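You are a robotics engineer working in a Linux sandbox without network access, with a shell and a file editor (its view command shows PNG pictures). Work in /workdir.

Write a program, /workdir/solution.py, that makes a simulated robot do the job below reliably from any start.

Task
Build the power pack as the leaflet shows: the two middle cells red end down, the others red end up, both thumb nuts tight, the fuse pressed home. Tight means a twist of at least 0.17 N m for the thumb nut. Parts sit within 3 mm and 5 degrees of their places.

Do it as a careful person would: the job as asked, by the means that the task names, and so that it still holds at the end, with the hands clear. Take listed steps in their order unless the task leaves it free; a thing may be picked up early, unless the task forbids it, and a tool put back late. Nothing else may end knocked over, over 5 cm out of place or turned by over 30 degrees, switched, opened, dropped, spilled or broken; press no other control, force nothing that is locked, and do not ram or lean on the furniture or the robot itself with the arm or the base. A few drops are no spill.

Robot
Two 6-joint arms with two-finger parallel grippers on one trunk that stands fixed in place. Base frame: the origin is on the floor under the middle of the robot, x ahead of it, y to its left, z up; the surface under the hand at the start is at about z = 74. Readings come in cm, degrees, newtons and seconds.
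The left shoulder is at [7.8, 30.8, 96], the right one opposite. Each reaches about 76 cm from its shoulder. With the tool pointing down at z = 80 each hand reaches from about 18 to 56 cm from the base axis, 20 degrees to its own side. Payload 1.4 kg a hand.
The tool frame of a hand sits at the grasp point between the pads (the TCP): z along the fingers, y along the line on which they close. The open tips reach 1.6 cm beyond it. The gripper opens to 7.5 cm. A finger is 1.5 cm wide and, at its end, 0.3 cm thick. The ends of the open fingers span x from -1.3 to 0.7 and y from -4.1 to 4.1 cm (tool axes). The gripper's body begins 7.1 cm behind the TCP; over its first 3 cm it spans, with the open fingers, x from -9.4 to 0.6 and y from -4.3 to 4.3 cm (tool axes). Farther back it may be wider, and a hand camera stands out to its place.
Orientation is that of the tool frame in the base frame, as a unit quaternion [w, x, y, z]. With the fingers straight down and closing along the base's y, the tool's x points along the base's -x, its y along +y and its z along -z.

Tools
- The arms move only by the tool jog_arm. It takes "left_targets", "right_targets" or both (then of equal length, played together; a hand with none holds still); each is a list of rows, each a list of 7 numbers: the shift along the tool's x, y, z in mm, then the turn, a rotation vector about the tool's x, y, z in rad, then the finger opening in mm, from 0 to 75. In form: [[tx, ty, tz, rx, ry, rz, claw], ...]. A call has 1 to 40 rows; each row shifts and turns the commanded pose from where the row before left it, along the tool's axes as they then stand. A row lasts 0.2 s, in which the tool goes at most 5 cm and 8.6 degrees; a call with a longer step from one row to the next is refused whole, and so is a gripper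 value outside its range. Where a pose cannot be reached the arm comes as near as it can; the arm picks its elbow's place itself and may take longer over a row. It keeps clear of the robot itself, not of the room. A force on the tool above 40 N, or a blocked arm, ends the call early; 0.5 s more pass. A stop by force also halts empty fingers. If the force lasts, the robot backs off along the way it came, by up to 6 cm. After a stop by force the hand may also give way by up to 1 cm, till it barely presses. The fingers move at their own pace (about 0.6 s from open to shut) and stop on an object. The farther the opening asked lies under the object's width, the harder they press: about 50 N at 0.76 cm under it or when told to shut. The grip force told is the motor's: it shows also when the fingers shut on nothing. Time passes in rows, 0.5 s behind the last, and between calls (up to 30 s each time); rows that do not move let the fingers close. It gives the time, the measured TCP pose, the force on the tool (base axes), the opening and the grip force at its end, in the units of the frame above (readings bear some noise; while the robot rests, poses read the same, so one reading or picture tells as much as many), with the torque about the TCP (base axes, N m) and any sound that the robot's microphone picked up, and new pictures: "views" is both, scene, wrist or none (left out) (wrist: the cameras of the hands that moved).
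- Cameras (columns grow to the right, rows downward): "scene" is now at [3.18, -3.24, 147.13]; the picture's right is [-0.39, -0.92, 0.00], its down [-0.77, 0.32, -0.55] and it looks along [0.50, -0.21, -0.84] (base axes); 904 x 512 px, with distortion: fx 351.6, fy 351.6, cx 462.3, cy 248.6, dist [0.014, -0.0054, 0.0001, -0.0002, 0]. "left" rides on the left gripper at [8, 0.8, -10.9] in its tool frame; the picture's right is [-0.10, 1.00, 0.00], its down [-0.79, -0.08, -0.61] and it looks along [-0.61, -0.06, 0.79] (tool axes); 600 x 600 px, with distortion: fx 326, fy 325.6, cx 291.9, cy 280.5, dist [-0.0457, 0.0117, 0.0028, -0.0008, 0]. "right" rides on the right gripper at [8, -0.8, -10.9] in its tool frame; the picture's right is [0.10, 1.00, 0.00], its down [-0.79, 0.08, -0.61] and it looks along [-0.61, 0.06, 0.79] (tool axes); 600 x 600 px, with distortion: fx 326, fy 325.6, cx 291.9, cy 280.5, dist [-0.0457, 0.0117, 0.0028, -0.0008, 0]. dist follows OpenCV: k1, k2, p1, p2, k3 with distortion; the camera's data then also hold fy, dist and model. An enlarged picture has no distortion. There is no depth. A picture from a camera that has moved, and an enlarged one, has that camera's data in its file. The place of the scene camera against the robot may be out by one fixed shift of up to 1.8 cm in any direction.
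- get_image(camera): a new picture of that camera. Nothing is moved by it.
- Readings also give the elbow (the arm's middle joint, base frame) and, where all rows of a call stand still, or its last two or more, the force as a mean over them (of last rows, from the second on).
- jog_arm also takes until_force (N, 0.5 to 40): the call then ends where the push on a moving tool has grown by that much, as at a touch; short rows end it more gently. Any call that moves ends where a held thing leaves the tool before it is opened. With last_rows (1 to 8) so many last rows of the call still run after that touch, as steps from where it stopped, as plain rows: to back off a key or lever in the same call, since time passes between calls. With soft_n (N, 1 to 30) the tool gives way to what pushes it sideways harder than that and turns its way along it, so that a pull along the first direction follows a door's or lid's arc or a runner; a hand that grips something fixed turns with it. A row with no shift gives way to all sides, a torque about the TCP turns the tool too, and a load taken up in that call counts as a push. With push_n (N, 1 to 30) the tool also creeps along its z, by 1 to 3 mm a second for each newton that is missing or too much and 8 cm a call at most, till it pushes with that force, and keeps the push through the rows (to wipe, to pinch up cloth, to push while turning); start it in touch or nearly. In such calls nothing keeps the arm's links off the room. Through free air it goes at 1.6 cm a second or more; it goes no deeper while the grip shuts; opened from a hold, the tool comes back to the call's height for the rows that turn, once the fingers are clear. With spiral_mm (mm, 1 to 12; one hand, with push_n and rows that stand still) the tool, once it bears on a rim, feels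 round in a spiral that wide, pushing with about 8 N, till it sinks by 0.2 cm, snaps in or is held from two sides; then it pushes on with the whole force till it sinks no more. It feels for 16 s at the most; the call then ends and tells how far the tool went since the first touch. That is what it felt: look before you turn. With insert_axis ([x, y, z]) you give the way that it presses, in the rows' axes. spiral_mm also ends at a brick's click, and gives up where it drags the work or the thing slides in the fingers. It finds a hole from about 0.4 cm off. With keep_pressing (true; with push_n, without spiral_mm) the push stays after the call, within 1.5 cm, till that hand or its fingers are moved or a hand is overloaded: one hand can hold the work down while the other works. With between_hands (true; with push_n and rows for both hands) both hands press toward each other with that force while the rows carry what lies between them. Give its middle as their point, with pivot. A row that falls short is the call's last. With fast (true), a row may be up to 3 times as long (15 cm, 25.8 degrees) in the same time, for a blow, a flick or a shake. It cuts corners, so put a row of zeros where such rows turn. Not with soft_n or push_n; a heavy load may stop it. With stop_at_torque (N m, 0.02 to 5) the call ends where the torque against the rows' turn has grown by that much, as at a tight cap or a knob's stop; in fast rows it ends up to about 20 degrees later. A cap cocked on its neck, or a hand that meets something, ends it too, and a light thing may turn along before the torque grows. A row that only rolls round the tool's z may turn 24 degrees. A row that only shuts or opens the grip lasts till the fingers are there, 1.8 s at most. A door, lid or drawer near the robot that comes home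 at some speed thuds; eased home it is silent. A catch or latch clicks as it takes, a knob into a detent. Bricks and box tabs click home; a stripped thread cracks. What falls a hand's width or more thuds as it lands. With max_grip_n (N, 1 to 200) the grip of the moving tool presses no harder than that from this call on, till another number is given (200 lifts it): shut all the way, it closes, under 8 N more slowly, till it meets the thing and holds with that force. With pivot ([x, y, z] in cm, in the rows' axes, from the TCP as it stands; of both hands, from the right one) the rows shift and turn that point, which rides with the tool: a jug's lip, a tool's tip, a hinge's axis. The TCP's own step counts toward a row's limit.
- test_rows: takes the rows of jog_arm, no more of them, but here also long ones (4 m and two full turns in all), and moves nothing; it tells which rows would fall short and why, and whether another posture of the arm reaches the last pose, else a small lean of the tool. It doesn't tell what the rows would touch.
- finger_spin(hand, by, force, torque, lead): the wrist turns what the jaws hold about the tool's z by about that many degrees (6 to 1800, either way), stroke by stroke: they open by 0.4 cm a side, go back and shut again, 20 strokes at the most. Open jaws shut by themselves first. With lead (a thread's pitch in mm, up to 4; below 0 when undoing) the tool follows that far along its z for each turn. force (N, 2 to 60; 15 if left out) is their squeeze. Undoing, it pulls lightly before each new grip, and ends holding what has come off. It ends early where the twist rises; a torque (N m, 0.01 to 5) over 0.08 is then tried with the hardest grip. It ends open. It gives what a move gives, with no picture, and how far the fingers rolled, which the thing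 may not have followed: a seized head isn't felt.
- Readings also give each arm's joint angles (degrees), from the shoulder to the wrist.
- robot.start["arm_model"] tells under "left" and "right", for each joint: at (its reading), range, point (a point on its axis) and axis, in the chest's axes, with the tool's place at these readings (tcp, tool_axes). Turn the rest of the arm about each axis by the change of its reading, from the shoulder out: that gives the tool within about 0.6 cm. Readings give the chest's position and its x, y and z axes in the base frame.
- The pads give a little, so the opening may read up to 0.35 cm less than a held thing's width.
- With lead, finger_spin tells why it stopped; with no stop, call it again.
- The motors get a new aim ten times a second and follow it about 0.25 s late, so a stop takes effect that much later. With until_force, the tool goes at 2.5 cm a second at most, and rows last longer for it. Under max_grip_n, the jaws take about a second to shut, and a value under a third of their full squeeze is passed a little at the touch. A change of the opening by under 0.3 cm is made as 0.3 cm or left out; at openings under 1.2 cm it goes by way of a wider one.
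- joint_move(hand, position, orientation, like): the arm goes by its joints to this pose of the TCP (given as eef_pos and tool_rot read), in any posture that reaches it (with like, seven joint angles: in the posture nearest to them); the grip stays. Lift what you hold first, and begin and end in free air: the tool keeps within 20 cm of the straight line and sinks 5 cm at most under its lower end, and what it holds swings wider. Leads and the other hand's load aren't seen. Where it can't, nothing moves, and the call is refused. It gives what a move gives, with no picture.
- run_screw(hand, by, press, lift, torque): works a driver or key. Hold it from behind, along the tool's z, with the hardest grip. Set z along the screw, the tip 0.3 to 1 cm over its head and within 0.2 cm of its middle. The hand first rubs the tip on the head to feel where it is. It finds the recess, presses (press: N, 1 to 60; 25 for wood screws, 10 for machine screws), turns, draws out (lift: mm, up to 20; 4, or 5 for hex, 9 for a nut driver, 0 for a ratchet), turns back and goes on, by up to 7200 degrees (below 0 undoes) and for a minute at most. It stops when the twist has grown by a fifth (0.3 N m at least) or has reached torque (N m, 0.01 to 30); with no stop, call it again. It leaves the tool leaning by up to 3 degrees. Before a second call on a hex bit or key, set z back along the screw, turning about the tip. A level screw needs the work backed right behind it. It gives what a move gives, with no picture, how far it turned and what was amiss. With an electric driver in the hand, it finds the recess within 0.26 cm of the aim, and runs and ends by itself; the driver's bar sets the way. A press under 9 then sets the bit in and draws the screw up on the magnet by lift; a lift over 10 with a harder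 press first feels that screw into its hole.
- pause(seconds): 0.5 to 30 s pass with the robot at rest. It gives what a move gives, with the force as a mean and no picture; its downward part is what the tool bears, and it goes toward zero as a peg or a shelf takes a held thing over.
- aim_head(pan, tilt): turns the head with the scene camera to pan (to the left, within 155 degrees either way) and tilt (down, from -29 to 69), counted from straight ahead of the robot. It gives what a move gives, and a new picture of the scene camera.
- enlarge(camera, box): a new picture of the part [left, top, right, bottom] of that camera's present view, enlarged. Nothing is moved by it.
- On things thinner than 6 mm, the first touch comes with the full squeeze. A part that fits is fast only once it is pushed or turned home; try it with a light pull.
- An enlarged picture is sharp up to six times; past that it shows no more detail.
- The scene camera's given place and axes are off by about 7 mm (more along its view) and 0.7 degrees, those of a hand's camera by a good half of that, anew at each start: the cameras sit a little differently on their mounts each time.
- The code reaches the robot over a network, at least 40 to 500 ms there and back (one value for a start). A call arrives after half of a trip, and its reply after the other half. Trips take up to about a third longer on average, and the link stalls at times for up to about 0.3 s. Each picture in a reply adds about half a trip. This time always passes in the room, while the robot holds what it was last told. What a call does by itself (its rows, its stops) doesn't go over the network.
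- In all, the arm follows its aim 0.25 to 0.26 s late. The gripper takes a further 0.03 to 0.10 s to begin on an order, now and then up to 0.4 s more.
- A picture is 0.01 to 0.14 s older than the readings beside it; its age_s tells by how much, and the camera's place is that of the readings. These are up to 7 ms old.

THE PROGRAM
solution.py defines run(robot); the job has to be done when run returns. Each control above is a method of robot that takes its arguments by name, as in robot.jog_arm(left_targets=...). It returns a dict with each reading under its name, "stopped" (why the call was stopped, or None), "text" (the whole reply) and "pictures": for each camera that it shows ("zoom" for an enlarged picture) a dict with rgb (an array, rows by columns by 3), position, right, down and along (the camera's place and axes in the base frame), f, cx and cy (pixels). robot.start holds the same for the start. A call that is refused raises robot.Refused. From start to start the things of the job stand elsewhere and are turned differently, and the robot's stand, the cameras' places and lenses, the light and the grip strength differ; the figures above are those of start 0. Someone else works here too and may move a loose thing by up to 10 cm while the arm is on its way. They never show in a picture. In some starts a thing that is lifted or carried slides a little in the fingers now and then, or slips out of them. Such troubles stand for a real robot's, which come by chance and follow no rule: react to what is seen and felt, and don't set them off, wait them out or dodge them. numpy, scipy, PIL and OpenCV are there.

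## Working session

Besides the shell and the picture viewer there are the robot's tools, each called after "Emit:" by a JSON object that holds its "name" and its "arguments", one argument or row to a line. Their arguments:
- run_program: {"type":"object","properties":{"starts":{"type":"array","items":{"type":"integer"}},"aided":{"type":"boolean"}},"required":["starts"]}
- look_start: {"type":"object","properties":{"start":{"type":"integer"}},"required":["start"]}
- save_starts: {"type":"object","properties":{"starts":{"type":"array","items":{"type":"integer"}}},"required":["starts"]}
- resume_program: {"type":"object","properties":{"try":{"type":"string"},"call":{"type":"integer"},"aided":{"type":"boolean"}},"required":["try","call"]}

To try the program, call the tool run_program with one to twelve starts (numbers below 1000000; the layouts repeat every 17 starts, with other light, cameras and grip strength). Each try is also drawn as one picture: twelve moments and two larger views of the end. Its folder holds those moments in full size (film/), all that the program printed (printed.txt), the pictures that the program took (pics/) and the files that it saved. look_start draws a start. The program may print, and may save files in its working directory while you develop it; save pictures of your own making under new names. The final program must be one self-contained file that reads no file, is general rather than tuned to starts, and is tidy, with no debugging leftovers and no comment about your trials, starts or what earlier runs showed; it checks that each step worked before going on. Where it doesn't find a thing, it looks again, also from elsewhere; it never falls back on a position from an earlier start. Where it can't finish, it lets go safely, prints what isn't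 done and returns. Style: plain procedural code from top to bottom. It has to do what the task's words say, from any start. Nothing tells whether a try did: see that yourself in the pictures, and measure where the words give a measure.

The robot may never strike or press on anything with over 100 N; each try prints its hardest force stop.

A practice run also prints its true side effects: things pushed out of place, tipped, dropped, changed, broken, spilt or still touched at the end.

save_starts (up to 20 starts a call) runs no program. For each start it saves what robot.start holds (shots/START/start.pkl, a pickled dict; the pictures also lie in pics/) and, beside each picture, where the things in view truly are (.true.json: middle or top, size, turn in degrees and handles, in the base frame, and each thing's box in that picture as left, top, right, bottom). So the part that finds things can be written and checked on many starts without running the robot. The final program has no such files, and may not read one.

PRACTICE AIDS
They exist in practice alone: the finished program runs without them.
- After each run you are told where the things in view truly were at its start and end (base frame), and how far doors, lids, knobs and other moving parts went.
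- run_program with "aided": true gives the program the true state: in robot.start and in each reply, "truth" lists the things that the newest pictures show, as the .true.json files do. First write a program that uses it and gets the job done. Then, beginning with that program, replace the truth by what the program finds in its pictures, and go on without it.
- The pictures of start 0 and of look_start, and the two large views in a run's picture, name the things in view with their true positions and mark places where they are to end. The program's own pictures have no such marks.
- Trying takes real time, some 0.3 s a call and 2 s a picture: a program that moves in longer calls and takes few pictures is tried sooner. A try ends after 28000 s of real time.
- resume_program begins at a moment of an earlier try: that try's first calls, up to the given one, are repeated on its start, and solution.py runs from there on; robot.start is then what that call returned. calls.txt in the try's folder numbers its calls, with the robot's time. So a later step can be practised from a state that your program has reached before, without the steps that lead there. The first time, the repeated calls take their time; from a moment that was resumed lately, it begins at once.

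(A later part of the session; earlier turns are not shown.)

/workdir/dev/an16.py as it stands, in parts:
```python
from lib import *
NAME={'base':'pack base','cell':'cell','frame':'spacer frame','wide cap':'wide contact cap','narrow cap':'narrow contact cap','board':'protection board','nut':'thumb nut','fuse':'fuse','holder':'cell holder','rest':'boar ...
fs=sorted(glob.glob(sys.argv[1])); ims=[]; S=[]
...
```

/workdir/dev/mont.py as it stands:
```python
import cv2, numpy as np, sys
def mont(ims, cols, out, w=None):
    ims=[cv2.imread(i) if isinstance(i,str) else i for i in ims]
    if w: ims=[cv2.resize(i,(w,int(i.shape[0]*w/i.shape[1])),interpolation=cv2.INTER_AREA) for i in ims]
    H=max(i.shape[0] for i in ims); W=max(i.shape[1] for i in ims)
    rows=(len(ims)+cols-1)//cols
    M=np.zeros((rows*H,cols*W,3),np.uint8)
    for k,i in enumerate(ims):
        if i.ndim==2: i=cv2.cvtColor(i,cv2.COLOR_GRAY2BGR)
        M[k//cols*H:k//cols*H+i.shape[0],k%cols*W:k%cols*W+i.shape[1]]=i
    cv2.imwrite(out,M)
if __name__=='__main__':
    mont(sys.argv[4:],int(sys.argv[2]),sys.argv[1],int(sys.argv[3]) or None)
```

```bash
cd /workdir/dev; cat src/j_build.py src/k_nut.py exp/common.py exp/e15.py exp/e19.py build.sh
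```

```text
# ----------------------------------------------------------------------------- the leaflet's steps
# For each part: its seat on the base, how far above that it first touches, how high it is brought in,
# and for a close fit, how far from its middle that fit lies.

def step(name, kind, at, entry, rise, span=None, R=None):
    return dict(name=name, kind=kind, seat=pose(R, at), entry=entry, rise=rise, span=span)


STEPS = [step("middle cell %d" % (k + 1), "cell", (*at, 7.7), 1.35, 7.5, R=rx(180)) for k, at in enumerate(SOCKETS[:2])]
STEPS += [step("outer cell %d" % (k + 1), "cell", (*at, 1.2), 1.35, 7.5) for k, at in enumerate(SOCKETS[2:])]
STEPS += [step("spacer frame", "frame", (0, 0, 6.25), 3.65, 5.2, POST),
          step("wide cap", "wide cap", (-COLUMN / 2, 0, 7.05), 0.65, 3.8, 3),
          step("narrow cap", "narrow cap", (COLUMN, 0, 7.05), 0.65, 3.8, 3),
          step("board", "board", (0, 0, 7.05), 2.85, 4.4, POST)]
STEPS += [step("thumb nut %d" % (k + 1), "nut", (*at, 8.65), 1.25, 3.5, 0.1) for k, at in enumerate(POSTS)]
STEPS += [step("fuse", "fuse", (0, 0, 8.73), 1.19, 3.5, 1.3)]
SHIFTS = [(0, 0)] * 2 + [r * rz(turn)[:2, 0] for r in (0.08, 0.15) for turn in (0, 180, 90, 270, 45, 225)]


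def loose(bench, kind):
    return [thing for thing in standing(bench) if thing["kind"] == kind and "seat" not in thing]


def fetch(bench, step):
    """Gets a part for a step into a grip from which it can be seated. Gives the arm and its seating."""
    kind = step["kind"]
    job = make_job(bench, kind, bench["base"]["pose"] @ step["seat"], step["rise"])
    if not job["seatings"]:
        raise Trouble("no hand can reach the place of the %s" % step["name"])
    arm = next((arm for arm in bench["arms"] if arm["held"]), None)
    for _ in range(8):
        way = arm and onward(job, arm["hand"], arm["grip"])
        if way and "meeting" in way:
            arm = hand_over(bench, arm, way["meeting"])
        elif way:
            return arm, way
        elif arm:
            arm = put_down(bench, arm, job)
        else:
            picks = [(best_pick(kind, part["pose"], obstacles(bench, [part]), job), part) for part in loose(bench, kind)]
            picks = [(plan, part) for plan, part in picks if plan]
            if not picks:
                raise Trouble("no %s can be picked up" % kind)
            plan, part = min(picks, key=lambda pick: pick[0]["total"])
            arm = pick_up(bench, part, plan)
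    raise Trouble("the %s does not get into a grip that fits its place" % kind)


def height_over(bench, arm, seat):
    return (inv(bench["base"]["pose"]) @ tool(arm) @ arm["hold"])[2, 3] - seat[2, 3]


def over(bench, arm, seat, height, shift=(0, 0)):
    """The tool's pose that has the held part at this height over its seat."""
    return bench["base"]["pose"] @ pose(p=(*shift, height)) @ seat @ inv(arm["hold"])


def sight(bench, arm, reach=0.0):
    """Measures the held part and the pack in one picture."""
    picture = close_look(bench, arm, [arm["held"], bench["base"]], 0.5 + reach)
    see_hold(bench, arm, picture)
    see_pack(bench, picture, reach)


def bring(bench, arm, step, seating):
    """Brings the held part over its seat, looking past it at the pack on the way. Gives the seat that suits the grip."""
    seat = min(likenesses(step["kind"], step["seat"], 5),
               key=lambda A: np.linalg.norm(difference(bench["base"]["pose"] @ A, seating["part"])[3:]))
    aside = 8 if step["kind"] in ("frame", "wide cap", "board") else 0
    views = [over(bench, arm, seat, step["rise"]) @ pose(p=(0, y, 0)) for y in (-aside, aside)]
    travel(bench, arm, max(views, key=lambda T: room(arm["hand"], T) - 0.01 * T[0, 3]))
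    sight(bench, arm, 2.0)
    glide(arm, over(bench, arm, seat, step["rise"]))
    return seat


def enter(bench, arm, step, seat, shift):
    """Lines the held part up just over where it first touches, and lowers it a little. Tells whether it went in."""
    entry = step["entry"]
    if step["span"]:
        hover(arm, over(bench, arm, seat, entry, shift), 0.6)
        for tries in range(7):
            sight(bench, arm)
            goal = over(bench, arm, seat, entry, shift) @ arm["hold"]
            if not trim(arm, goal, step["span"], 0.055 + 0.008 * tries):
                break
        dip(arm, goal, 0.8)
    else:
        glide(arm, over(bench, arm, seat, entry + 0.5, shift))
        sight(bench, arm)
        glide(arm, over(bench, arm, seat, entry - 0.7, shift), 3, free=False)
    return height_over(bench, arm, seat) < entry - 0.27


def sink(bench, arm, seat):
    """Lowers a part that has gone in, stage by stage. Tells whether it got down to its seat."""
    start = height_over(bench, arm, seat)
    for height in np.linspace(start, -0.25, max(int(start / 1.1), 0) + 2)[1:]:
        glide(arm, over(bench, arm, seat, height), 3, free=False)
        if height_over(bench, arm, seat) > height + 0.55:
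            return False
    return True


def open_bench(robot):
    """Parks the arms, calibrates them and the head's camera by the base, and finds all things."""
    arms = [make_arm(robot, hand) for hand in ("right", "left")]
    for arm in arms:
        move(arm, between(arm["q"], park_pose(arm["hand"])), 20)
    picture = prepare(overview(robot))
    seen = spot(picture, "base", [], table_top(picture), spread=(2, 2, 2, 0.7, 0.7, 8), least=0.6)
    if not seen:
        raise Trouble("the base is not in sight")
    base = dict(kind="base", pose=calibrate(arms, level(seen[0]))[0])
    bench = dict(robot=robot, arms=arms, base=base, things=[base], head_error=base["pose"] @ inv(seen[0]),
                 reserved=np.zeros(MAP_SIZE[::-1], np.uint8))
    chart_bench(bench, dict(picture, frame=bench["head_error"] @ picture["frame"]))
    return bench


# ----------------------------------------------------------------------------- screwing a nut down

PITCH, TIGHT = 0.1, 0.25


def on_nut(bench, nut, turn, height=0.0):
    """The tool's pose on a nut that sits on its rod, turned clockwise by turn."""
    return bench["base"]["pose"] @ nut["seat"] @ pose(pointing(-turn), (0, 0, 0.55 + TIP + height))


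def stroke_ends(bench, arm, nut):
    """The first and the last turn of the longest stroke that a hand can make round a nut."""
    hand, around = arm["hand"], obstacles(bench, [bench["base"]] + mounted(bench))
    poses = {turn: on_nut(bench, nut, turn) for turn in range(0, 360, 4)}
    rolls = sorted((inverse(hand, T)[5], turn) for turn, T in poses.items()
                   if min(room(hand, lifted(T, z)) for z in (-3, 0, 1.5)) > 5 and gap(hand_at(T, 4), around) > 1)
    rolls = np.reshape(rolls, (-1, 2))
    turns = max(np.split(rolls[:, 1], np.flatnonzero(np.diff(rolls[:, 0]) > 9) + 1), key=len)
    if len(turns) < 15:
        raise Trouble("the %s hand has no room to turn the nut" % hand)
    return turns[0], turns[0] + 4 * (len(turns) - 1)


def swing(bench, arm, nut, turns, heights, **options):
    """Rolls the hand round a nut from one turn to another, through a series of heights."""
    n = int(abs(turns[1] - turns[0]) / 17) + 3
    pace = np.minimum(1, np.minimum(np.arange(n) + 1, np.arange(n)[::-1] + 0.7) / 2.5)
    path = [inverse(arm["hand"], on_nut(bench, nut, np.interp(s, (0, 1), turns),
                                        np.interp(s, np.linspace(0, 1, len(heights)), heights)))
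            for s in np.cumsum(pace) / pace.sum()]
    if any(q is None for q in path):
        raise Trouble("the nut is out of the %s arm's reach" % arm["hand"])
    return drive(arm, path, fast=True, free=not arm["claw"] == 0, **options)


def turn_of(bench, arm, nut, ends):
    """How far round a nut the hand stands, counted like the ends of its stroke."""
    R = (inv(on_nut(bench, nut, np.mean(ends))) @ tool(arm))[:3, :3]
    return np.mean(ends) + np.degrees(np.arctan2(R[1, 0], R[0, 0]))


def swing_back(bench, arm, nut, ends):
    """Lets go of a nut and goes back to the start of the stroke."""
    arm["claw"] = 3.9
    swing(bench, arm, nut, (turn_of(bench, arm, nut, ends), ends[0]), (0.2, 0.5, 0.5, 0.5, 0.5, 0))


def see_nut(bench, arm, nut):
    """Measures the pack's pose, and how far down its rod a nut has got."""
    picture = close_look(bench, arm, [bench["base"], nut], 0.7)
    see_pack(bench, picture, 1.0)
    T, score = fit(picture, NUT, nut["pose"], nut["pose"], (0.02, 0.02, 0.5, 0.5, 0.5, 0.5),
                   in_sight(picture, nut["pose"], 2, company(bench, [nut])))
    if score < 0.4:
        raise Trouble("the nut is not seen on its rod")
    nut["seat"] = lifted(nut["seat"], T[2, 3] - nut["pose"][2, 3])


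def wring(bench, arm, nut, ends):
    """Turns a nut step by step to the end of the stroke, or till it is tight. Gives the twist that it has come to.

    The hand bears down all the while, or the whole pack would turn along."""
    turn, twists = ends[0], [0.0]
    set_fingers(arm, 0)
    while turn < ends[1] and min(twists[-2:]) < TIGHT and sum(twist > 0.14 for twist in twists) < 9:
        last, turn = turn, min(turn + (20 if twists[-1] < 0.07 else 9 if twists[-1] < 0.14 else 4), ends[1])
        if arm["width"] < 1.9 or swing(bench, arm, nut, (last, turn), (-min(1.0 + 8 * max(twists), 2.8),)):
            break
        twists.append(arm["reply"][arm["hand"] + "_ft_torque"][2])
        log('   wring',turn-ends[0],twists[-1],arm['reply'][arm['hand']+'_force'],'lag %.1f'%(arm['aim']+arm['offset']-arm['q'])[5],arm['width'])
    drive(arm, [arm["q"]], free=False)
    return float(np.mean(twists[-2:]))


def screw_down(bench, arm, nut, seat):
    """Runs a nut down its rod in quick strokes, and tightens it in careful ones."""
    idle = 0
    for _ in range(30):
        ends = stroke_ends(bench, arm, nut)
        swing_back(bench, arm, nut, ends)
        expected = nut["seat"][2, 3]
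        see_nut(bench, arm, nut)
        ends = stroke_ends(bench, arm, nut)
        left, gain = nut["seat"][2, 3] - seat[2, 3], PITCH * (ends[1] - ends[0]) / 360
        log('  nut left %.3f expected %.3f'%(left,expected-seat[2,3]),ends,bench['base']['pose'][:2,3],np.degrees(np.arctan2(*bench['base']['pose'][1::-1,0])).round(1),'at',dd(on_nut(bench,nut,ends[0]),tool(arm)))
        if np.linalg.norm(difference(tool(arm), on_nut(bench, nut, ends[0]))[:3]) > 0.35:
            swing(bench, arm, nut, (turn_of(bench, arm, nut, ends), ends[0]), (0.5, 0.5, 0))
        if left < 0.06:
            twist = wring(bench, arm, nut, ends)
            if twist > TIGHT - 0.04:
                return twist
            continue
        for k in range(int(np.clip((left - 0.04) / gain, 1, 3))):
            if k:
                swing_back(bench, arm, nut, ends)
            arm["claw"] = 0
            share = min((left - 0.035) / gain, 1)
            stopped = swing(bench, arm, nut, (ends[0], ends[0] + share * (ends[1] - ends[0])), (-0.1, -0.2), stop_at_torque=0.1)
            nut["seat"] = lifted(nut["seat"], -PITCH * (turn_of(bench, arm, nut, ends) - ends[0]) / 360)
            log('   stroke',stopped,arm['width'],arm['reply'][arm['hand']+'_ft_torque'],dd(on_nut(bench,nut,turn_of(bench, arm, nut, ends)),tool(arm)))
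            if stopped or arm["width"] < 1.9:
                break
    raise Trouble("the nut does not get tight")

import pickle,time,os,sys,base64,zlib
np.set_printoptions(precision=2,suppress=True,linewidth=200)
NAME={'base':'pack base','cell':'cell','frame':'spacer frame','wide cap':'wide contact cap','narrow cap':'narrow contact cap','board':'protection board','nut':'thumb nut','fuse':'fuse'}
DBG=dict(t=0,n=0,calls=0,truth=None,pics=[],shots=True,keep=True)
LOG=open('log.txt','w')
def log(*a): print('[%d|%.0f]'%(DBG['calls'],DBG['t']),*a,file=LOG,flush=True)
def say(*a): log(*a); print('[%.0f]'%DBG['t'],*a)
class Spy:
    def __init__(s,r): s.r=r; s.start=r.start; s.Refused=r.Refused
    def __getattr__(s,k):
        f=getattr(s.r,k)
        def g(**kw):
            out=f(**kw); DBG['calls']+=1; DBG['t']=out.get('time_s',DBG['t']); DBG['last']=out
            if out.get('truth'): DBG['truth']=out['truth']
            if out.get('stopped'): log('STOP',k,out['stopped'])
            extra=[l for l in out.get('text','').split('\n') if not l.startswith(('time_s','left_','right_','chest','head','right joints','left joints','stopped','picture','zoom')) and l.strip()]
            if k=='jog_arm' and extra: log('TEXT',' | '.join(extra)[:300])
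            for key in out:
                if 'sound' in key or 'heard' in key: log('SOUND',out[key])
            return out
        return g
def truth(name,t=None,all=False):
    t=t or DBG['truth'] or []; t=t['things'] if isinstance(t,dict) else t
    return [x for x in t if all or x['name']==name]
def tpose(t): return pose(rz(t['yaw']),(*t['centre'][:2],t['foot_top_z'][0]))
def dd(A,B):
    d=difference(A,B); return np.r_[d[:3],np.degrees(d[3:])].round(2)
def shot(pic,items,label):
    if not DBG['shots']: return
    im=(255*(np.clip(pic['image'],0,255)/255)**.8).astype(np.uint8)[...,::-1].copy(); view=inv(pic['frame'])
    for k,(shape,T,others) in enumerate(items):
        p,o,c,b=contour(shape,view@T,others)
        for u in project(pic,move_points(view@T,p)):
            if abs(u).max()<5000: cv2.circle(im,(int(u[0]*16),int(u[1]*16)),14,[(255,0,255),(0,255,255),(255,255,0)][k%3],-1,cv2.LINE_AA,4)
    cv2.putText(im,'%d %s'%(DBG['calls'],label),(5,22),0,.7,(0,255,255),2)
    DBG['n']+=1
    if DBG.get('keep'): pickle.dump((dict(pic,image=pic['image'].round().clip(0,255).astype(np.uint8),items=None),items,label,DBG.get('seats')),open('p%03d.pkl'%DBG['n'],'wb'))
    cv2.imwrite('d%03d_%d.jpg'%(DBG['n'],DBG['calls']),im,[1,85])
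_fit=fit; _track=track
def fit(picture,shape,T,about,spread,others,reaches=(.6,.25)):
    out=_fit(picture,shape,T,about,spread,others,reaches); DBG['fits']=DBG.get('fits',[])[-20:]+[(out[1],out[0],shape,others)]; return out
def track(picture,shape,T,turns,reach,things,spread,axes=np.eye(3),slack=0.25):
    out=_track(picture,shape,T,turns,reach,things,spread,axes,slack)
    if 'own' in picture: DBG['tracks']=DBG.get('tracks',[])[-1:]+[(picture,shape,T,turns,reach,[dict(t) for t in things],spread,axes,slack)]
    return out
def dump(bench):
    save(bench,'end%d'%DBG['calls']); pickle.dump(DBG.get('tracks'),open('tracks%d.pkl'%DBG['calls'],'wb'))
def traced(name):
    f=globals()[name]
    def g(*a,**k):
        log('>',name,*[x.get('hand') or x.get('name') or x.get('kind') for x in a if isinstance(x,dict) and 'things' not in x and 'image' not in x])
        return f(*a,**k)
    globals()[name]=g
for _n in ('pick_up','put_down','hand_over'): traced(_n)
def best_fit(T):
    c=[f for f in DBG['fits'] if np.allclose(f[1],T,atol=2e-3)]
    return c[-1] if c else max(DBG['fits'],key=lambda f:f[0])
_see_hold=see_hold
def see_hold(bench,arm,picture,margin=.05):
    DBG['fits']=[]; h=arm['hold']
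    try: _see_hold(bench,arm,picture,margin)
    finally:
        s,T,shape,others=best_fit(tool(arm)@arm['hold'])
        log('  hold',arm['held']['kind'],'score',[round(f[0],2) for f in DBG['fits']],'change',dd(np.eye(4),arm['hold']@inv(h)),'vs grip',dd(np.eye(4),arm['hold']@arm['grip']['tool']),'w',arm['width'])
        picture['items']=[(shape,T,others)]
        if picture['f']>650 or s<.6: shot(picture,picture['items'],'hold %.2f'%s)
_see_pack=see_pack
def see_pack(bench,picture,reach=0.0):
    DBG['fits']=[]; B=bench['base']['pose']; DBG['seats']=[(t['kind'],t['seat']) for t in mounted(bench)]
    try: _see_pack(bench,picture,reach)
    finally:
        s,T,shape,others=best_fit(bench['base']['pose'])
        log('  pack score',[round(f[0],2) for f in DBG['fits']],'change',dd(B@pose(p=5*UP),bench['base']['pose']@pose(p=5*UP)))
        shot(picture,picture.get('items',[])+[(shape,T,others)],'pack %.2f'%s)
_locate=locate
def locate(bench,picture,thing,reach):
    DBG['fits']=[]; A=thing['pose']; ok=_locate(bench,picture,thing,reach)
    if DBG['fits']:
        s,T,shape,others=best_fit(thing['pose'])
        log('  locate',thing['kind'],ok,[round(f[0],2) for f in DBG['fits']],'moved',thing['pose'][:3,3]-A[:3,3],'turn',dd(A,thing['pose'])[3:],'at',thing['pose'][:3,3])
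        if reach>1.5: shot(picture,[(shape,T,others)],'locate %.2f'%s)
    return ok
_grasp=grasp
def grasp(arm,part,grip,T,up,rise):
    try: _grasp(arm,part,grip,T,up,rise)
    finally: log('  grasp',arm['hand'],part['kind'],'lean',grip['lean'],'miss',dd(tool(arm),T),'w',arm['width'],'q',arm['q'].round())
def save(bench,name):
    b=dict(bench,robot=None,arms=[dict(a,robot=None,reply=None,lens=dict(a['lens'],rgb=np.zeros(a['lens']['rgb'].shape[:2]+(0,)))) for a in bench['arms']])
    pickle.dump((b,DBG['calls']),open('%s.pkl'%name,'wb')); log('SAVED',name,'call',DBG['calls'])
def load(robot,path):
    b,DBG['calls']=pickle.loads(zlib.decompress(base64.b64decode(STATE))) if path is None else pickle.load(open(path,'rb'))
    b['robot']=robot
    for t in b['things']:
        t['pose']=rigid(t['pose'])
        if 'seat' in t: t['seat']=rigid(t['seat'])
    for a in b['arms']:
        a.setdefault('sag',np.zeros(6)); a.setdefault('claw_told',a['claw']); a['robot']=robot; OFFSET[a['hand']]=a['offset']
        if a['held']: a['grip']=GRIPS[a['held']['kind']][a['grip']['name']]
    return b
_overview=overview
def overview(robot):
    p=_overview(robot); pickle.dump(dict(pic=dict(p,rgb=p['rgb'].round().astype(np.uint8)),truth=truth(None,all=True)),open('ov%d.pkl'%DBG['calls'],'wb')); return p
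def seat_miss(bench,arm,seat):
    P=inv(bench['base']['pose'])@tool(arm)@arm['hold']
    return np.r_[P[:3,3]-seat[:3,3],np.degrees(rotvec(P[:3,:3]@seat[:3,:3].T))].round(2)
_enter=enter
def enter(bench,arm,step,seat,shift):
    ok=_enter(bench,arm,step,seat,shift); log(' ENTER',step['name'],np.round(shift,2),ok,seat_miss(bench,arm,seat),arm['reply'][arm['hand']+'_force']); return ok
_sink=sink
def sink(bench,arm,seat):
    ok=_sink(bench,arm,seat); log(' SINK',ok,seat_miss(bench,arm,seat),arm['reply'][arm['hand']+'_force']); return ok
def run(robot):
    robot=Spy(robot); bench=load(robot,FROM) if FROM else open_bench(robot); save(bench,'s%d'%len(mounted(bench))); base=bench['base']
    for k,step in list(enumerate(STEPS[:11]))[len(mounted(bench)):]:
        try:
            arm,way=fetch(bench,step); save(bench,'f%d'%k); part=arm['held']
            if k==10: return
            seat=bring(bench,arm,step,way)
            for n,shift in enumerate(SHIFTS[:5]):
                if enter(bench,arm,step,seat,shift) and sink(bench,arm,seat): break
            else: say('FAIL',step['name']); sight(bench,arm); dump(bench); return
            sight(bench,arm); part['seat']=seat; set_base(bench,base['pose'])
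            release(arm,UP,4.0,1.0)
            p=close_look(bench,arm,[base],1); see_pack(bench,p,1)
            T,sc=track(p,shape_of(part),base['pose']@seat,(0,),1,company(bench,[part]),(.5,.5,.4,3,3,5),slack=.15)
            say(step['name'],'seated',n,round(sc,2),dd(base['pose']@seat,T))
            save(bench,'s%d'%(k+1))
        except Trouble as e:
            say('TROUBLE',e); dump(bench); return
FROM='/workdir/runs/022_start9/s7.pkl'
def run(robot):
    robot=Spy(robot); bench=load(robot,'/workdir/runs/024_start9/n0.pkl'); base=bench['base']; step=STEPS[10]; DBG['keep']=False
    arm=bench['arms'][0]; part=arm['held']; seat=step['seat']
    part['seat']=lifted(seat,height_over(bench,arm,seat)); arm['held']=None
    say(screw_down(bench,arm,part,seat))
    release(arm,UP,4.0); see_nut(bench,arm,part); say(part['seat'][2,3]-seat[2,3]); save(bench,'s11')
#!/bin/bash
cd /workdir/dev
cat src/*.py ${1:+exp/common.py exp/$1.py} > /workdir/solution.py
python3 -m py_compile /workdir/solution.py && wc -l /workdir/solution.py
```

```bash
cd /workdir; cut -c1-190 runs/029_start9/log.txt | head -80; cat runs/029_start9/calls.txt | sed -n 350,372p | cut -c1-200
```

```text
[353|721]   pack score [0.8] change [-0.13 -0.02  0.01 -0.07  0.24  0.01]
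[353|721]   nut left 0.590 expected 0.607 (np.float64(116.0), np.float64(340.0)) [36.45 -3.63] -87.2 at [ 0.17  0.23  0.24 -0.24  0.37  0.14]
[355|727] STOP jog_arm stopped in row 9 (right hand): the torque grew by the amount asked; the commanded pose is now the measured one
[355|727]    stroke stopped in row 9 (right hand): the torque grew by the amount asked; the commanded pose is now the measured one 2.16 [0.16, -0.19, -0.06] [ 0.05  0.09 -0.18  0.59  0.53 -0
[357|730]   pack score [0.85] change [-0.03  0.   -0.01 -0.2  -0.36 -0.03]
[357|730]   nut left 0.592 expected 0.571 (np.float64(116.0), np.float64(340.0)) [36.44 -3.63] -87.2 at [ 0.06  0.18  0.16  0.09 -0.51 -4.29]
[358|736]    stroke None 2.3 [-0.25, 0.25, 0.04] [ 0.14  0.38  0.21 -0.44 -0.26 -0.  ]
[360|746]    stroke None 2.3 [-0.15, 0.03, 0.02] [ 0.    0.25  0.22 -0.11 -0.6  -0.  ]
[362|756]    stroke None 2.3 [-0.17, 0.12, 0.03] [ 0.14  0.42  0.11 -0.13 -0.19 -0.  ]
[364|761]   pack score [0.85] change [-0.29 -0.48 -0.05  0.19 -0.37 -8.96]
[364|761]   nut left 0.420 expected 0.408 (np.float64(104.0), np.float64(332.0)) [35.96 -3.4 ] -96.1 at [-0.11  0.24 -0.05  0.21 -0.5   0.36]
[365|767]    stroke None 2.3 [-0.16, -0.02, 0.09] [ 0.1   0.18 -0.03  0.31 -0.35  0.  ]
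[367|777]    stroke None 2.3 [-0.09, -0.03, 0.01] [ 0.28  0.42  0.1  -0.06  0.14  0.  ]
[369|784] STOP jog_arm stopped in row 4 (right hand): the torque grew by the amount asked; the commanded pose is now the measured one
[369|784]    stroke stopped in row 4 (right hand): the torque grew by the amount asked; the commanded pose is now the measured one 2.3 [0.44, -0.1, -0.11] [ 0.35 -0.38 -0.14  0.61  0.29 -0. 
[371|787]   pack score [0.36, 0.84, 0.39, 0.14] change [-0.51 -0.62 -0.02 -0.07  0.17 -7.58]
[371|787]   nut left 0.304 expected 0.294 (np.float64(96.0), np.float64(324.0)) [35.4  -2.82] -103.7 at [ 0.01  0.55  0.05 -0.4   0.26  0.18]
[373|792] STOP jog_arm stopped in row 5 (right hand): the torque grew by the amount asked; the commanded pose is now the measured one
[373|792]    stroke stopped in row 5 (right hand): the torque grew by the amount asked; the commanded pose is now the measured one 2.3 [0.08, 0.1, -0.05] [ 0.11 -0.02 -0.39  0.13  0.26 -0.  
[375|795]   pack score [0.82] change [-0.02 -0.05  0.03  0.02 -0.04 -1.68]
[375|795]   nut left 0.300 expected 0.300 (np.float64(96.0), np.float64(324.0)) [35.36 -2.79] -105.4 at [-0.2  -0.12  0.06  0.01 -0.22 -4.03]
[376|801]    stroke None 2.18 [-0.1, 0.05, 0.01] [ 0.61  0.46  0.12 -0.24  0.11  0.  ]
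[378|811]    stroke None 2.27 [-0.04, 0.0, 0.0] [ 0.73  0.5   0.1   0.08  0.6  -0.  ]
[380|822]    stroke None 2.24 [0.02, -0.03, 0.02] [ 0.29  0.31  0.11  0.47 -0.06  0.  ]
[382|827]   pack score [0.14, 0.8, 0.38, 0.11] change [-0.51 -0.8  -0.02  0.03  0.04 -9.5 ]
[382|827]   nut left 0.093 expected 0.112 (np.float64(88.0), np.float64(312.0)) [34.72 -2.09] -114.9 at [-0.04  0.2  -0.13 -0.26  0.29 -3.81]
[383|835]    stroke None 2.21 [-0.13, 0.12, 0.0] [ 0.33  0.45 -0.07  0.01  0.39 -0.  ]
[385|840]   pack score [0.05, 0.8, 0.35, 0.12] change [-0.74 -0.9  -0.01  0.1  -0.04 -5.98]
[385|840]   nut left 0.030 expected 0.036 (np.float64(80.0), np.float64(304.0)) [34.22 -1.04] -120.9 at [ 0.29  0.5   0.06 -0.06  0.43 -0.29]
[388|847]    wring 20.0 0.07 [-3.5, -4.1, 0.9] lag 5.8 2.3
[389|849]    wring 29.0 0.06 [-0.4, -1.2, 4.0] lag 5.4 2.3
[390|852]    wring 49.0 0.02 [1.0, 0.4, 4.7] lag 5.6 2.3
[391|854]    wring 69.0 0.11 [-3.8, -6.0, 2.2] lag 5.7 2.3
[392|856]    wring 78.0 0.08 [-2.1, -2.6, 4.6] lag 5.3 2.3
[393|858]    wring 87.0 0.13 [2.9, 1.2, 5.9] lag 5.7 2.3
[394|860]    wring 96.0 0.07 [3.6, 2.2, 8.0] lag 5.6 2.3
[395|862]    wring 105.0 0.06 [-1.4, -2.4, 4.7] lag 5.3 2.3
[396|864]    wring 125.0 0.17 [2.4, 0.6, 5.7] lag 0.0 2.3
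[397|867]    wring 129.0 0.26 [-5.4, -7.2, 11.3] lag 0.6 2.3
[398|869]    wring 133.0 0.33 [-4.0, -6.5, 12.8] lag 1.0 2.3
[399|870] 0.29500000000000004
[402|875]   pack score [0.81] change [ 0.06 -0.3   0.05  0.24 -0.18 -2.64]
[402|875] 0.04456060083742486
[402|875] SAVED s11 call 402
350 717.9 s jog_arm
351 718.0 s enlarge
352 721.3 s jog_arm
353 721.5 s enlarge
354 724.1 s jog_arm
355 727.0 s jog_arm
356 730.1 s jog_arm
357 730.3 s enlarge
358 736.2 s jog_arm
359 741.1 s jog_arm
360 746.2 s jog_arm
361 751.1 s jog_arm
362 756.2 s jog_arm
363 761.2 s jog_arm
364 761.4 s enlarge
365 766.9 s jog_arm
366 772.0 s jog_arm
367 777.1 s jog_arm
368 782.2 s jog_arm
369 784.1 s jog_arm
370 786.6 s jog_arm
371 786.8 s enlarge
372 790.2 s jog_arm
```

```bash
cd /workdir/dev; cat exp/e16.py exp/e17.py exp/e18.py; cut -c1-170 ../runs/026_start9/log.txt | head -60; cat layouts.py
```

```text
def run(robot):
    robot=Spy(robot); bench=load(robot,'/workdir/runs/023_start9/f10.pkl'); base=bench['base']; step=STEPS[10]
    arm,way=fetch(bench,step); part=arm['held']; h=arm['hand']
    seat=bring(bench,arm,step,way)
    for n,shift in enumerate(SHIFTS[:4]):
        ok=enter(bench,arm,step,seat,shift); sight(bench,arm); say(ok,seat_miss(bench,arm,seat))
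        if ok: break
    save(bench,'n0')
    for k in range(3):
        r=robot.finger_spin(hand=h,by=360,force=15,lead=1.0,torque=.25); take_reply(arm,r); arm.update(aim=arm['q']-arm['offset'],adrift=True,claw=arm['width'])
        say(r['text'][:700]); say(seat_miss(bench,arm,seat),arm['q'].round())
        arm['held']=None; p=close_look(bench,arm,[part,base],.5); see_pack(bench,p,1)
        T,sc=track(p,NUT,base['pose']@lifted(seat,.7),(0,),1,company(bench,[part]),(.02,.02,.02,.5,.5,.5),base['pose'][:3,:3]@rx(90),slack=.15)
        shot(p,[(NUT,T,[])],'nut'); say(sc,dd(base['pose']@seat,T)); arm['held']=part
def run(robot):
    robot=Spy(robot); bench=load(robot,'/workdir/runs/024_start9/n0.pkl'); base=bench['base']; step=STEPS[10]
    arm=bench['arms'][0]; part=arm['held']; h=arm['hand']; seat=step['seat']; G=pose(pointing(0),(0,0,.55+TIP))
    at=lambda a,z: base['pose']@lifted(seat,z)@pose(rz(-a))@G
    z=height_over(bench,arm,seat)
    def now(): 
        M=inv(base['pose']@seat)@tool(arm)@inv(G); return -np.degrees(np.arctan2(M[1,0],M[0,0]))
    def st(): return dd(at(now(),z),tool(arm))[:5],'J6 %.1f lag %.2f'%(arm['q'][5],arm['aim'][5]+arm['offset'][5]-arm['q'][5]),arm['reply'][h+'_force'],arm['reply'][h+'_ft_torque'],arm['width']
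    a0=now(); zero=a0-arm['q'][5]; say('a0',a0,arm['q'].round())
    def turn(a,b,z0,z1,speed=24,**o):
        n=int(abs(b-a)/4)+2
        return drive(arm,paced(arm,[inverse(h,at(x,y)) for x,y in zip(np.linspace(a,b,n),np.linspace(z0,z1,n))],speed),free=False,**o)
    s=turn(a0,zero+100,z-.3,z-.4,stop_at_torque=.25); say('first',s,*st())
    arm['held']=None
    for k in range(14):
        set_fingers(arm,3.6); a=zero+arm['q'][5]; glide(arm,at(a,z+1.3))
        turn(a,zero-90,z+1.3,z+1.3)
        part['pose']=base['pose']@lifted(seat,z); p=close_look(bench,arm,[part,base],.5); forget(bench,part); see_pack(bench,p,1)
        T,sc=fit(p,NUT,base['pose']@lifted(seat,z),base['pose']@lifted(seat,z),(.02,.02,.5,.5,.5,.5),in_sight(p,part['pose'],2,bench['things']))
        shot(p,[(NUT,T,[])],'nut'); z=dd(base['pose']@seat,T)[2]; bench['things'].append(part)
        say(k,'nut z',z,round(sc,2),base['pose'][:2,3],np.degrees(np.arctan2(base['pose'][1,0],base['pose'][0,0])).round(1))
        glide(arm,at(zero-90,z),5); set_fingers(arm,0,15); log('grip',*st()); save(bench,'n%d'%(k+1))
        s=turn(zero-90,zero+90,z,z-.1,stop_at_torque=.15); say('  turned %.0f'%(arm['q'][5]+90),s,*st())
        if s: break
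    save(bench,'nend')
def run(robot):
    robot=Spy(robot); bench=load(robot,'/workdir/runs/026_start9/n12.pkl'); base=bench['base']; step=STEPS[10]; DBG['keep']=False
    arm=bench['arms'][0]; part=loose(bench,'nut'); part=min(part,key=lambda t:-t['pose'][2,3]); h=arm['hand']; seat=step['seat']; G=pose(pointing(0),(0,0,.55+TIP))
    part['seat']=seat
    def st(tag):
        r=arm['reply']; lag=arm['aim']+arm['offset']-arm['q']
        see_pack(bench,close_look(bench,arm,[base],.5),1)
        ny=[t['yaw'] for t in truth('thumb nut') if t['centre'][2]>80]; by=[t['yaw'] for t in truth('pack base')]
        M=inv(base['pose']@seat)@tool(arm)@inv(G)
        say(tag,'J6 %.1f'%arm['q'][5],'yaw %.1f'%np.degrees(np.arctan2(base['pose'][1,0],base['pose'][0,0])),by,ny,'lag',lag.round(1),r[h+'_force'],r[h+'_ft_torque'],M[:3,3],arm['width'])
    set_fingers(arm,0,200); T0=tool(arm); st('hard')
    def to(a,z): return inverse(h,lifted(T0,z)@pose(rz(a)))
    a=0
    def turn(b,z,extra=0):
        nonlocal a
        q0,q1=to(a,z),to(b,z); lead=np.sign(q1-q0)*BAND*(1,1,1,0,0,0)+extra
        send(arm,[q+lead-arm['offset'] for q in between(q0,q1,3)+[q1]*3]); a=b
    y0=base['pose'].copy()
    for k in range(22):
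        turn(a+(8 if k<3 else 4),0); st(a)
        if abs(dd(y0,base['pose'])[5])>3: break
    save(bench,'snug'); y0=base['pose'].copy()
    turn(a,-1); st('press1'); turn(a,-2.2); st('press2')
    for k in range(8):
        turn(a+1.5,-2.2); st(a)
        if abs(dd(y0,base['pose'])[5])>4: break
[351|0] a0 134.95675669515637 [ 51.  42.  77.  62.  -1. -87.]
[352|726] STOP jog_arm stopped in row 23 (right hand): the torque grew by the amount asked; the commanded pose is now the measured one
[352|726] first stopped in row 23 (right hand): the torque grew by the amount asked; the commanded pose is now the measured one [ 0.41  0.13  0.2   0.19 -0.07] J6 42.6 la
[356|735]   pack score [0.82] change [-0.24 -0.13 -0.01 -0.07 -0.16  0.54]
[356|735] 0 nut z 0.56 0.61 [36.34 -3.57] -86.6
[358|740] grip [ 0.18 -0.01  0.19 -0.16  0.22] J6 -89.5 lag -0.19 [0.5, -0.9, 0.2] [0.03, -0.1, -0.03] 2.27
[358|740] SAVED n1 call 358
[359|747]   turned 168 None [ 0.14 -0.05  0.26 -0.01 -0.18] J6 78.4 lag 0.50 [0.1, 0.5, 0.0] [0.05, -0.07, 0.06] 2.27
[363|758]   pack score [0.83] change [-0.01 -0.04  0.01  0.12 -0.16  0.15]
[363|758] 1 nut z 0.51 0.62 [36.31 -3.57] -86.5
[365|763] grip [-0.11 -0.02 -0.02  0.16  0.17] J6 -89.7 lag 0.02 [-4.0, -4.6, 0.1] [0.06, -0.09, 0.03] 2.27
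[365|763] SAVED n2 call 365
[366|770]   turned 169 None [ 0.01 -0.01  0.07  0.2  -0.31] J6 78.5 lag 0.33 [-0.6, -1.2, -0.6] [-0.04, 0.0, 0.02] 2.24
[370|780]   pack score [0.83] change [-0.03  0.02 -0.    0.01  0.07 -0.07]
[370|780] 2 nut z 0.48 0.6 [36.34 -3.53] -86.5
[372|785] grip [-0.13  0.04 -0.09  0.14 -0.05] J6 -89.7 lag 0.03 [-1.0, -2.2, 0.3] [0.07, -0.03, 0.0] 2.24
[372|785] SAVED n3 call 372
[373|793]   turned 169 None [-0.11 -0.05  0.01  0.48 -1.15] J6 78.7 lag 0.24 [-0.1, -0.4, -1.3] [-0.07, -0.04, 0.0] 2.18
[377|803]   pack score [0.83] change [-0.03 -0.01  0.   -0.03  0.15  0.12]
[377|803] 3 nut z 0.43 0.61 [36.32 -3.5 ] -86.4
[379|808] grip [-0.14  0.03 -0.02 -0.07  0.11] J6 -89.7 lag -0.16 [-1.9, -2.9, -0.7] [0.06, -0.03, 0.04] 2.18
[379|808] SAVED n4 call 379
[380|816]   turned 169 None [-0.07 -0.09  0.07  0.11 -0.51] J6 78.5 lag 0.24 [-4.2, -4.6, -0.5] [-0.05, 0.05, 0.02] 2.18
[384|826]   pack score [0.82] change [ 0.06  0.02 -0.02  0.08 -0.02 -0.08]
[384|826] 4 nut z 0.37 0.62 [36.34 -3.55] -86.5
[386|831] grip [-0.14 -0.05  0.07 -0.17  0.18] J6 -89.9 lag 0.14 [3.7, 3.9, 0.8] [-0.01, 0.07, 0.04] 2.21
[386|831] SAVED n5 call 386
[387|840]   turned 169 None [ 0.01 -0.01  0.18  0.21 -0.58] J6 78.8 lag 0.02 [1.1, 0.9, -0.1] [-0.02, 0.13, 0.05] 2.21
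[391|851]   pack score [0.82] change [-0.05  0.    0.    0.03  0.04  0.06]
[391|851] 5 nut z 0.33 0.64 [36.35 -3.5 ] -86.4
[393|856] grip [-0.16 -0.01  0.02 -0.15  0.04] J6 -89.8 lag -0.04 [1.3, 0.6, 0.3] [0.01, 0.06, -0.05] 2.18
[393|856] SAVED n6 call 393
[394|865]   turned 169 None [-0.09 -0.06  0.1   0.07 -0.77] J6 79.0 lag -0.17 [-1.5, -0.7, -0.2] [-0.02, 0.06, -0.04] 2.18
[398|876]   pack score [0.82] change [-0.   -0.02  0.01  0.01 -0.01 -0.15]
[398|876] 6 nut z 0.29 0.62 [36.33 -3.5 ] -86.6
[400|880] grip [-0.13 -0.06 -0.17 -0.12  0.13] J6 -89.8 lag 0.12 [1.3, 0.6, 1.2] [-0.01, 0.13, -0.02] 2.18
[400|880] SAVED n7 call 400
[401|890]   turned 169 None [ 0.   -0.02 -0.04 -0.47 -0.93] J6 78.9 lag 0.04 [1.4, 1.2, 1.0] [-0.11, 0.09, 0.01] 2.18
[405|901]   pack score [0.84] change [-0.02  0.01 -0.02 -0.07 -0.11 -0.15]
[405|901] 7 nut z 0.23 0.63 [36.33 -3.49] -86.7
[407|906] grip [-0.22  0.03  0.15  0.08 -0.03] J6 -89.6 lag 0.10 [-0.5, 0.3, 0.0] [-0.07, 0.05, -0.01] 2.18
[407|906] SAVED n8 call 407
[408|915]   turned 169 None [-0.14 -0.06  0.17  0.02 -1.24] J6 79.0 lag 0.12 [2.0, 0.7, 0.1] [-0.02, -0.07, 0.05] 2.18
[412|926]   pack score [0.82] change [-0.    0.01 -0.01 -0.02  0.02  0.12]
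[412|926] 8 nut z 0.18 0.61 [36.33 -3.48] -86.6
[414|930] grip [-0.1   0.01 -0.01 -0.2   0.21] J6 -89.4 lag -0.21 [0.0, 0.2, -0.1] [-0.08, -0.02, -0.05] 2.18
[414|930] SAVED n9 call 414
[415|941]   turned 169 None [-0.02 -0.07  0.08  0.24 -0.61] J6 78.8 lag 0.17 [-0.3, -1.4, 0.2] [-0.05, -0.03, 0.04] 2.18
[419|951]   pack score [0.82] change [ 0.04  0.    0.01 -0.    0.1   0.01]
[419|951] 9 nut z 0.12 0.62 [36.34 -3.52] -86.6
[421|956] grip [-0.14  0.03  0.15  0.01  0.06] J6 -89.6 lag -0.07 [-1.4, -2.1, -0.9] [0.05, -0.11, 0.0] 2.21
[421|956] SAVED n10 call 421
[422|965]   turned 169 None [ 0.17 -0.03  0.22  0.14 -0.49] J6 78.7 lag 0.20 [-0.2, -1.1, -0.2] [-0.06, 0.07, 0.07] 2.21
[426|975]   pack score [0.83] change [-0.1  -0.08  0.02 -0.02 -0.05  0.24]
[426|975] 10 nut z 0.07 0.64 [36.25 -3.43] -86.4
[428|980] grip [-0.16  0.   -0.08 -0.16  0.11] J6 -89.8 lag 0.12 [0.7, -0.7, 0.4] [0.05, 0.02, 0.02] 2.18
[428|980] SAVED n11 call 428
[429|990]   turned 168 None [ 0.04 -0.03  0.04  0.12 -0.73] J6 78.4 lag 0.41 [1.8, 1.6, 0.0] [-0.16, 0.11, 0.04] 2.18
[433|1000]   pack score [0.83] change [-0.05 -0.02 -0.    0.07  0.07  0.18]
[433|1000] 11 nut z 0.02 0.63 [36.24 -3.38] -86.2
import json,glob
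def things(s):
    T={}
    out=[]
    for c in ('scene','left','right'):
        for t in json.load(open(f'/workdir/shots/{s}/pics/000_{c}.true.json'))['things']:
            k=(t['name'],tuple(t.get('centre',t.get('top',()))))
            if k not in T: T[k]=t; out.append(t)
    return out
if __name__=='__main__':
  for s in range(17):
    th=things(s)
    short={'pack base':'B','cell':'c','spacer frame':'F','wide contact cap':'W','narrow contact cap':'N','protection board':'P','thumb nut':'n','fuse':'f'}
    print(s,' '.join('%s(%.0f,%.0f%s)'%(short.get(t['name'],t['name']),*t['centre'][:2],(',%d'%t['yaw'] if t['name'] not in('cell','thumb nut') else '')+(',t%d'%t['tilt'] if t['tilt'] and t['name']!='fuse' else '')+('h' if t['name']=='cell' and t['centre'][2]>77.4 else '')) for t in th if 'plug' not in t['name']))
```

```bash
cd /workdir/dev; python3 layouts.py | sed 's/cell holder/H/; s/board rest/R/; s/assembly leaflet/L/; s/leaflet/L/' | cut -c1-330; cat lib.py | head -60; cat mk_benches.py; ls ../runs | tail -30 | tr '\n' ' '; nproc
```

```text
0 B(49,-2,-88) c(55,30) c(55,16h) c(62,-5) c(50,20h) c(50,16h) c(35,15) F(42,17,-90) W(35,-28,-86) N(60,-36,-81) P(43,-34,-89) n(39,-1) n(38,-17) f(54,-42,-51)
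1 B(50,-12,-14) c(59,6) c(50,7h) c(49,2h) c(45,12h) c(45,8h) c(31,-11) F(35,6,-90) W(36,-19,-31) N(48,-48,-46) P(59,-38,-176,t31) n(32,-6) n(34,-33) f(38,-40,47)
2 B(45,-0,173) c(40,26) c(46,16h) c(46,12h) c(41,21h) c(41,16h) c(26,-7) F(32,15,-80) W(53,-19,66) N(30,-14,-133) P(40,-24,-176,t31) n(29,-24) n(29,4) f(24,-16,172) H(43,16,-92)
3 B(44,-2,-5) c(54,18) c(43,14h) c(45,10h) c(36,16h) c(38,12h) c(26,-17) F(27,12,-101) W(33,-35,83) N(30,-21,84) P(48,-27,157,t8) n(29,-9) n(24,-28) f(43,-16,-83) R(44,-30,-88) H(40,13,-66)
4 B(54,-0,159) c(59,25) c(55,15h) c(55,10h) c(50,19h) c(50,15h) c(34,-8) F(38,17,-108) W(52,-40,2) N(34,-15,-119) P(55,-17,160) n(39,6) n(41,-6) f(41,-31,-139)
5 B(60,-2,-84) c(65,15) c(60,15) c(55,12h) c(41,24) c(50,17h) c(34,8) F(34,19,93) W(41,-29,-71) N(54,-36,173) P(42,10,76) n(43,-11) n(41,-16) f(34,-13,-175)
6 B(50,-2,-90) c(60,24) c(55,17h) c(59,-3) c(47,25) c(50,17h) c(35,-8) F(38,16,-115) W(61,-10,108) N(36,-22,117) P(52,-19,-97) n(36,2) n(40,1) f(43,-22,-153)
7 B(50,-0,-82) c(63,22) c(57,17h) c(60,7) c(51,21h) c(51,17h) c(40,0) F(41,17,-88) W(40,-24,-51) N(34,10,-9) P(59,-32,-124) n(36,-10) n(37,-4) f(39,-16,-76)
8 B(46,-2,-90) c(60,15) c(50,17h) c(60,7) c(45,26) c(44,17h) c(36,1) F(34,22,178) W(56,-14,-17) N(36,-24,45) P(55,-31,-88) n(32,-14) n(33,-8) f(36,-35,116) R(47,-22,-90) H(47,17,-90)
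9 B(37,-3,-87) c(38,26) c(44,13h) c(43,9h) c(40,19h) c(39,14h) c(26,-0) F(24,18,-92) W(47,-7,167) N(29,-16,83) P(35,-40,-60) n(21,3) n(30,-27) f(48,-25,-97) R(37,-22,-90) H(41,14,-102)
10 B(56,1,165) c(65,24) c(54,16h) c(54,11h) c(41,22) c(48,16h) c(44,-10) F(38,13,-105) W(39,-17,149) N(42,-27,-54) P(62,-18,-89) n(42,-3) n(37,-1) f(34,-25,-119)
11 B(56,0,-167) c(64,23) c(57,17h) c(57,12h) c(53,22h) c(52,17h) c(37,-0) F(41,15,-93) W(45,-20,151) N(62,-13,8) P(44,-33,-72) n(34,-24) n(38,-6) f(48,-16,114)
12 B(47,-3,-95) c(59,20) c(51,17h) c(58,3) c(44,18h) c(46,14h) c(35,3) F(33,18,-99) W(37,-23,-159) N(57,-3,3) P(51,-23,164,t27) n(31,-12) n(36,-13) f(40,-36,-25)
13 B(50,-6,-135) c(58,10) c(49,12h) c(49,8h) c(44,17h) c(44,13h) c(29,-8) F(31,9,-100) W(31,-39,-83) P(36,-24,-116) n(36,-3) n(38,-12) f(54,-18,7)
14 B(34,-0,-90) c(47,15) c(43,15) c(46,4) c(35,22h) c(35,17h) c(35,12h) F(23,15,-74) W(37,-34,98) N(45,-4,-157) P(35,-20,-31,t4) n(21,-3) n(23,-7) f(22,-31,-86) R(33,-20,-101) H(37,17,-90)
15 B(59,-2,86) c(65,12) c(57,16h) c(55,12h) c(53,22h) c(51,18h) c(38,-7) F(41,16,-88) W(38,-16,-53) N(38,-24,103) P(50,-40,-39) n(50,2) n(45,4) f(53,-15,14) R(48,-20,-93)
16 B(52,-2,-134) c(55,15) c(49,18h) c(49,13h) c(44,23h) c(44,18h) c(31,-0) F(31,10,-93) W(49,-38,151) N(33,-38,166) P(56,-22,-85) n(40,-23) n(38,5) f(31,-29,133)
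import glob,pickle,sys,time,os,json
for _f in sorted(glob.glob('/workdir/dev/src/*.py')): exec(compile(open(_f).read(),_f,'exec'))
np.set_printoptions(precision=2,suppress=True,linewidth=200)
sys.path.insert(0,'/workdir/dev')
from mont import mont
def overlay(pic,items,others=(),crop=True,scale=1,gamma=0.8):
    im=(255*(np.clip(pic['image'],0,255)/255)**gamma).astype(np.uint8)[...,::-1].copy()
    if scale!=1: im=cv2.resize(im,None,fx=scale,fy=scale,interpolation=cv2.INTER_CUBIC)
    U=[]
    for k,(shape,T) in enumerate(items):
        p,o,c,b=contour(shape,T,others); uv=(project(pic,move_points(T,p))+.5)*scale-.5; U.append(uv)
        for u in uv:
            if abs(u).max()<5000: cv2.circle(im,(int(u[0]*16),int(u[1]*16)),12,[(255,0,255),(0,255,255),(255,255,0)][k%3],-1,cv2.LINE_AA,4)
    if crop and sum(len(u) for u in U):
        U=np.concatenate(U); a=np.maximum(U.min(0)-25,0).astype(int); b=(U.max(0)+25).astype(int)
        if (b-a).min()>10 and a[0]<im.shape[1]-10 and a[1]<im.shape[0]-10: im=im[a[1]:b[1],a[0]:b[0]]
    return im
def undist(p,zoom=1.5,box=None):
    h,w=p['rgb'].shape[:2]; K=np.array([[p['f'],0,p['cx']],[0,p['fy'],p['cy']],[0,0,1]]); K2=K.copy(); K2[1,1]=p['f']; K2[:2]*=zoom
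    m=cv2.initUndistortRectifyMap(K,np.array(p['dist']),None,K2,(int(w*zoom),int(h*zoom)),cv2.CV_32FC1)
    return dict(p,rgb=cv2.remap(p['rgb'],*m,cv2.INTER_CUBIC),f=K2[0,0],cx=K2[0,2],cy=K2[1,2])
def loadb(run,name):
    b,_=pickle.load(open(sorted(glob.glob('/workdir/runs/%s*/%s.pkl'%(run,name)))[-1],'rb'))
    for a in b['arms']:
        OFFSET[a['hand']]=a['offset']
        if a['held']: a['grip']=GRIPS[a['held']['kind']][a['grip']['name']]
    return b
def readpic(f):
    j=json.load(open(f[:-4]+'.json')); j=j.get('camera_data',j)
    return dict(j,rgb=cv2.imread(f)[...,::-1].copy(),f=j.get('f',j.get('fx')))
class Replay:
    def __init__(s,run,k=0):
        fs=sorted(glob.glob(sorted(glob.glob('/workdir/runs/%s*'%run))[-1]+'/pics/*.png')); i=[n for n,f in enumerate(fs) if 'scene' in f and '/000' not in f][k]; s.fs=fs[i:]
    def aim_head(s,**k): return dict(pictures=dict(scene=readpic(s.fs.pop(0))))
    def enlarge(s,**k): return dict(pictures=dict(zoom=readpic(s.fs.pop(0))))
from lib import *
out={}
for f in sorted(glob.glob('/workdir/runs/01[12]_*/ov.pkl')):
    d=pickle.load(open(f,'rb')); p=prepare(d['pic']); th,table,bare=first_survey(p)
    out[f.split('/')[-2]]=(th,table,bare); print(f,len(th))
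pickle.dump(out,open('benches.pkl','wb'))
007_start5 008_start3 009_start3 010_start5 011_start0 011_start1 012_start19 012_start20 012_start21 012_start23 012_start24 012_start26 013_start14 014_start14 015_start14 016_start14 017_start14 017_start9 018_start9 019_start9 020_start9 021_start9 022_start9 023_start9 024_start9 025_start9 026_start9 027_start9 028_start9 029_start9 2
```

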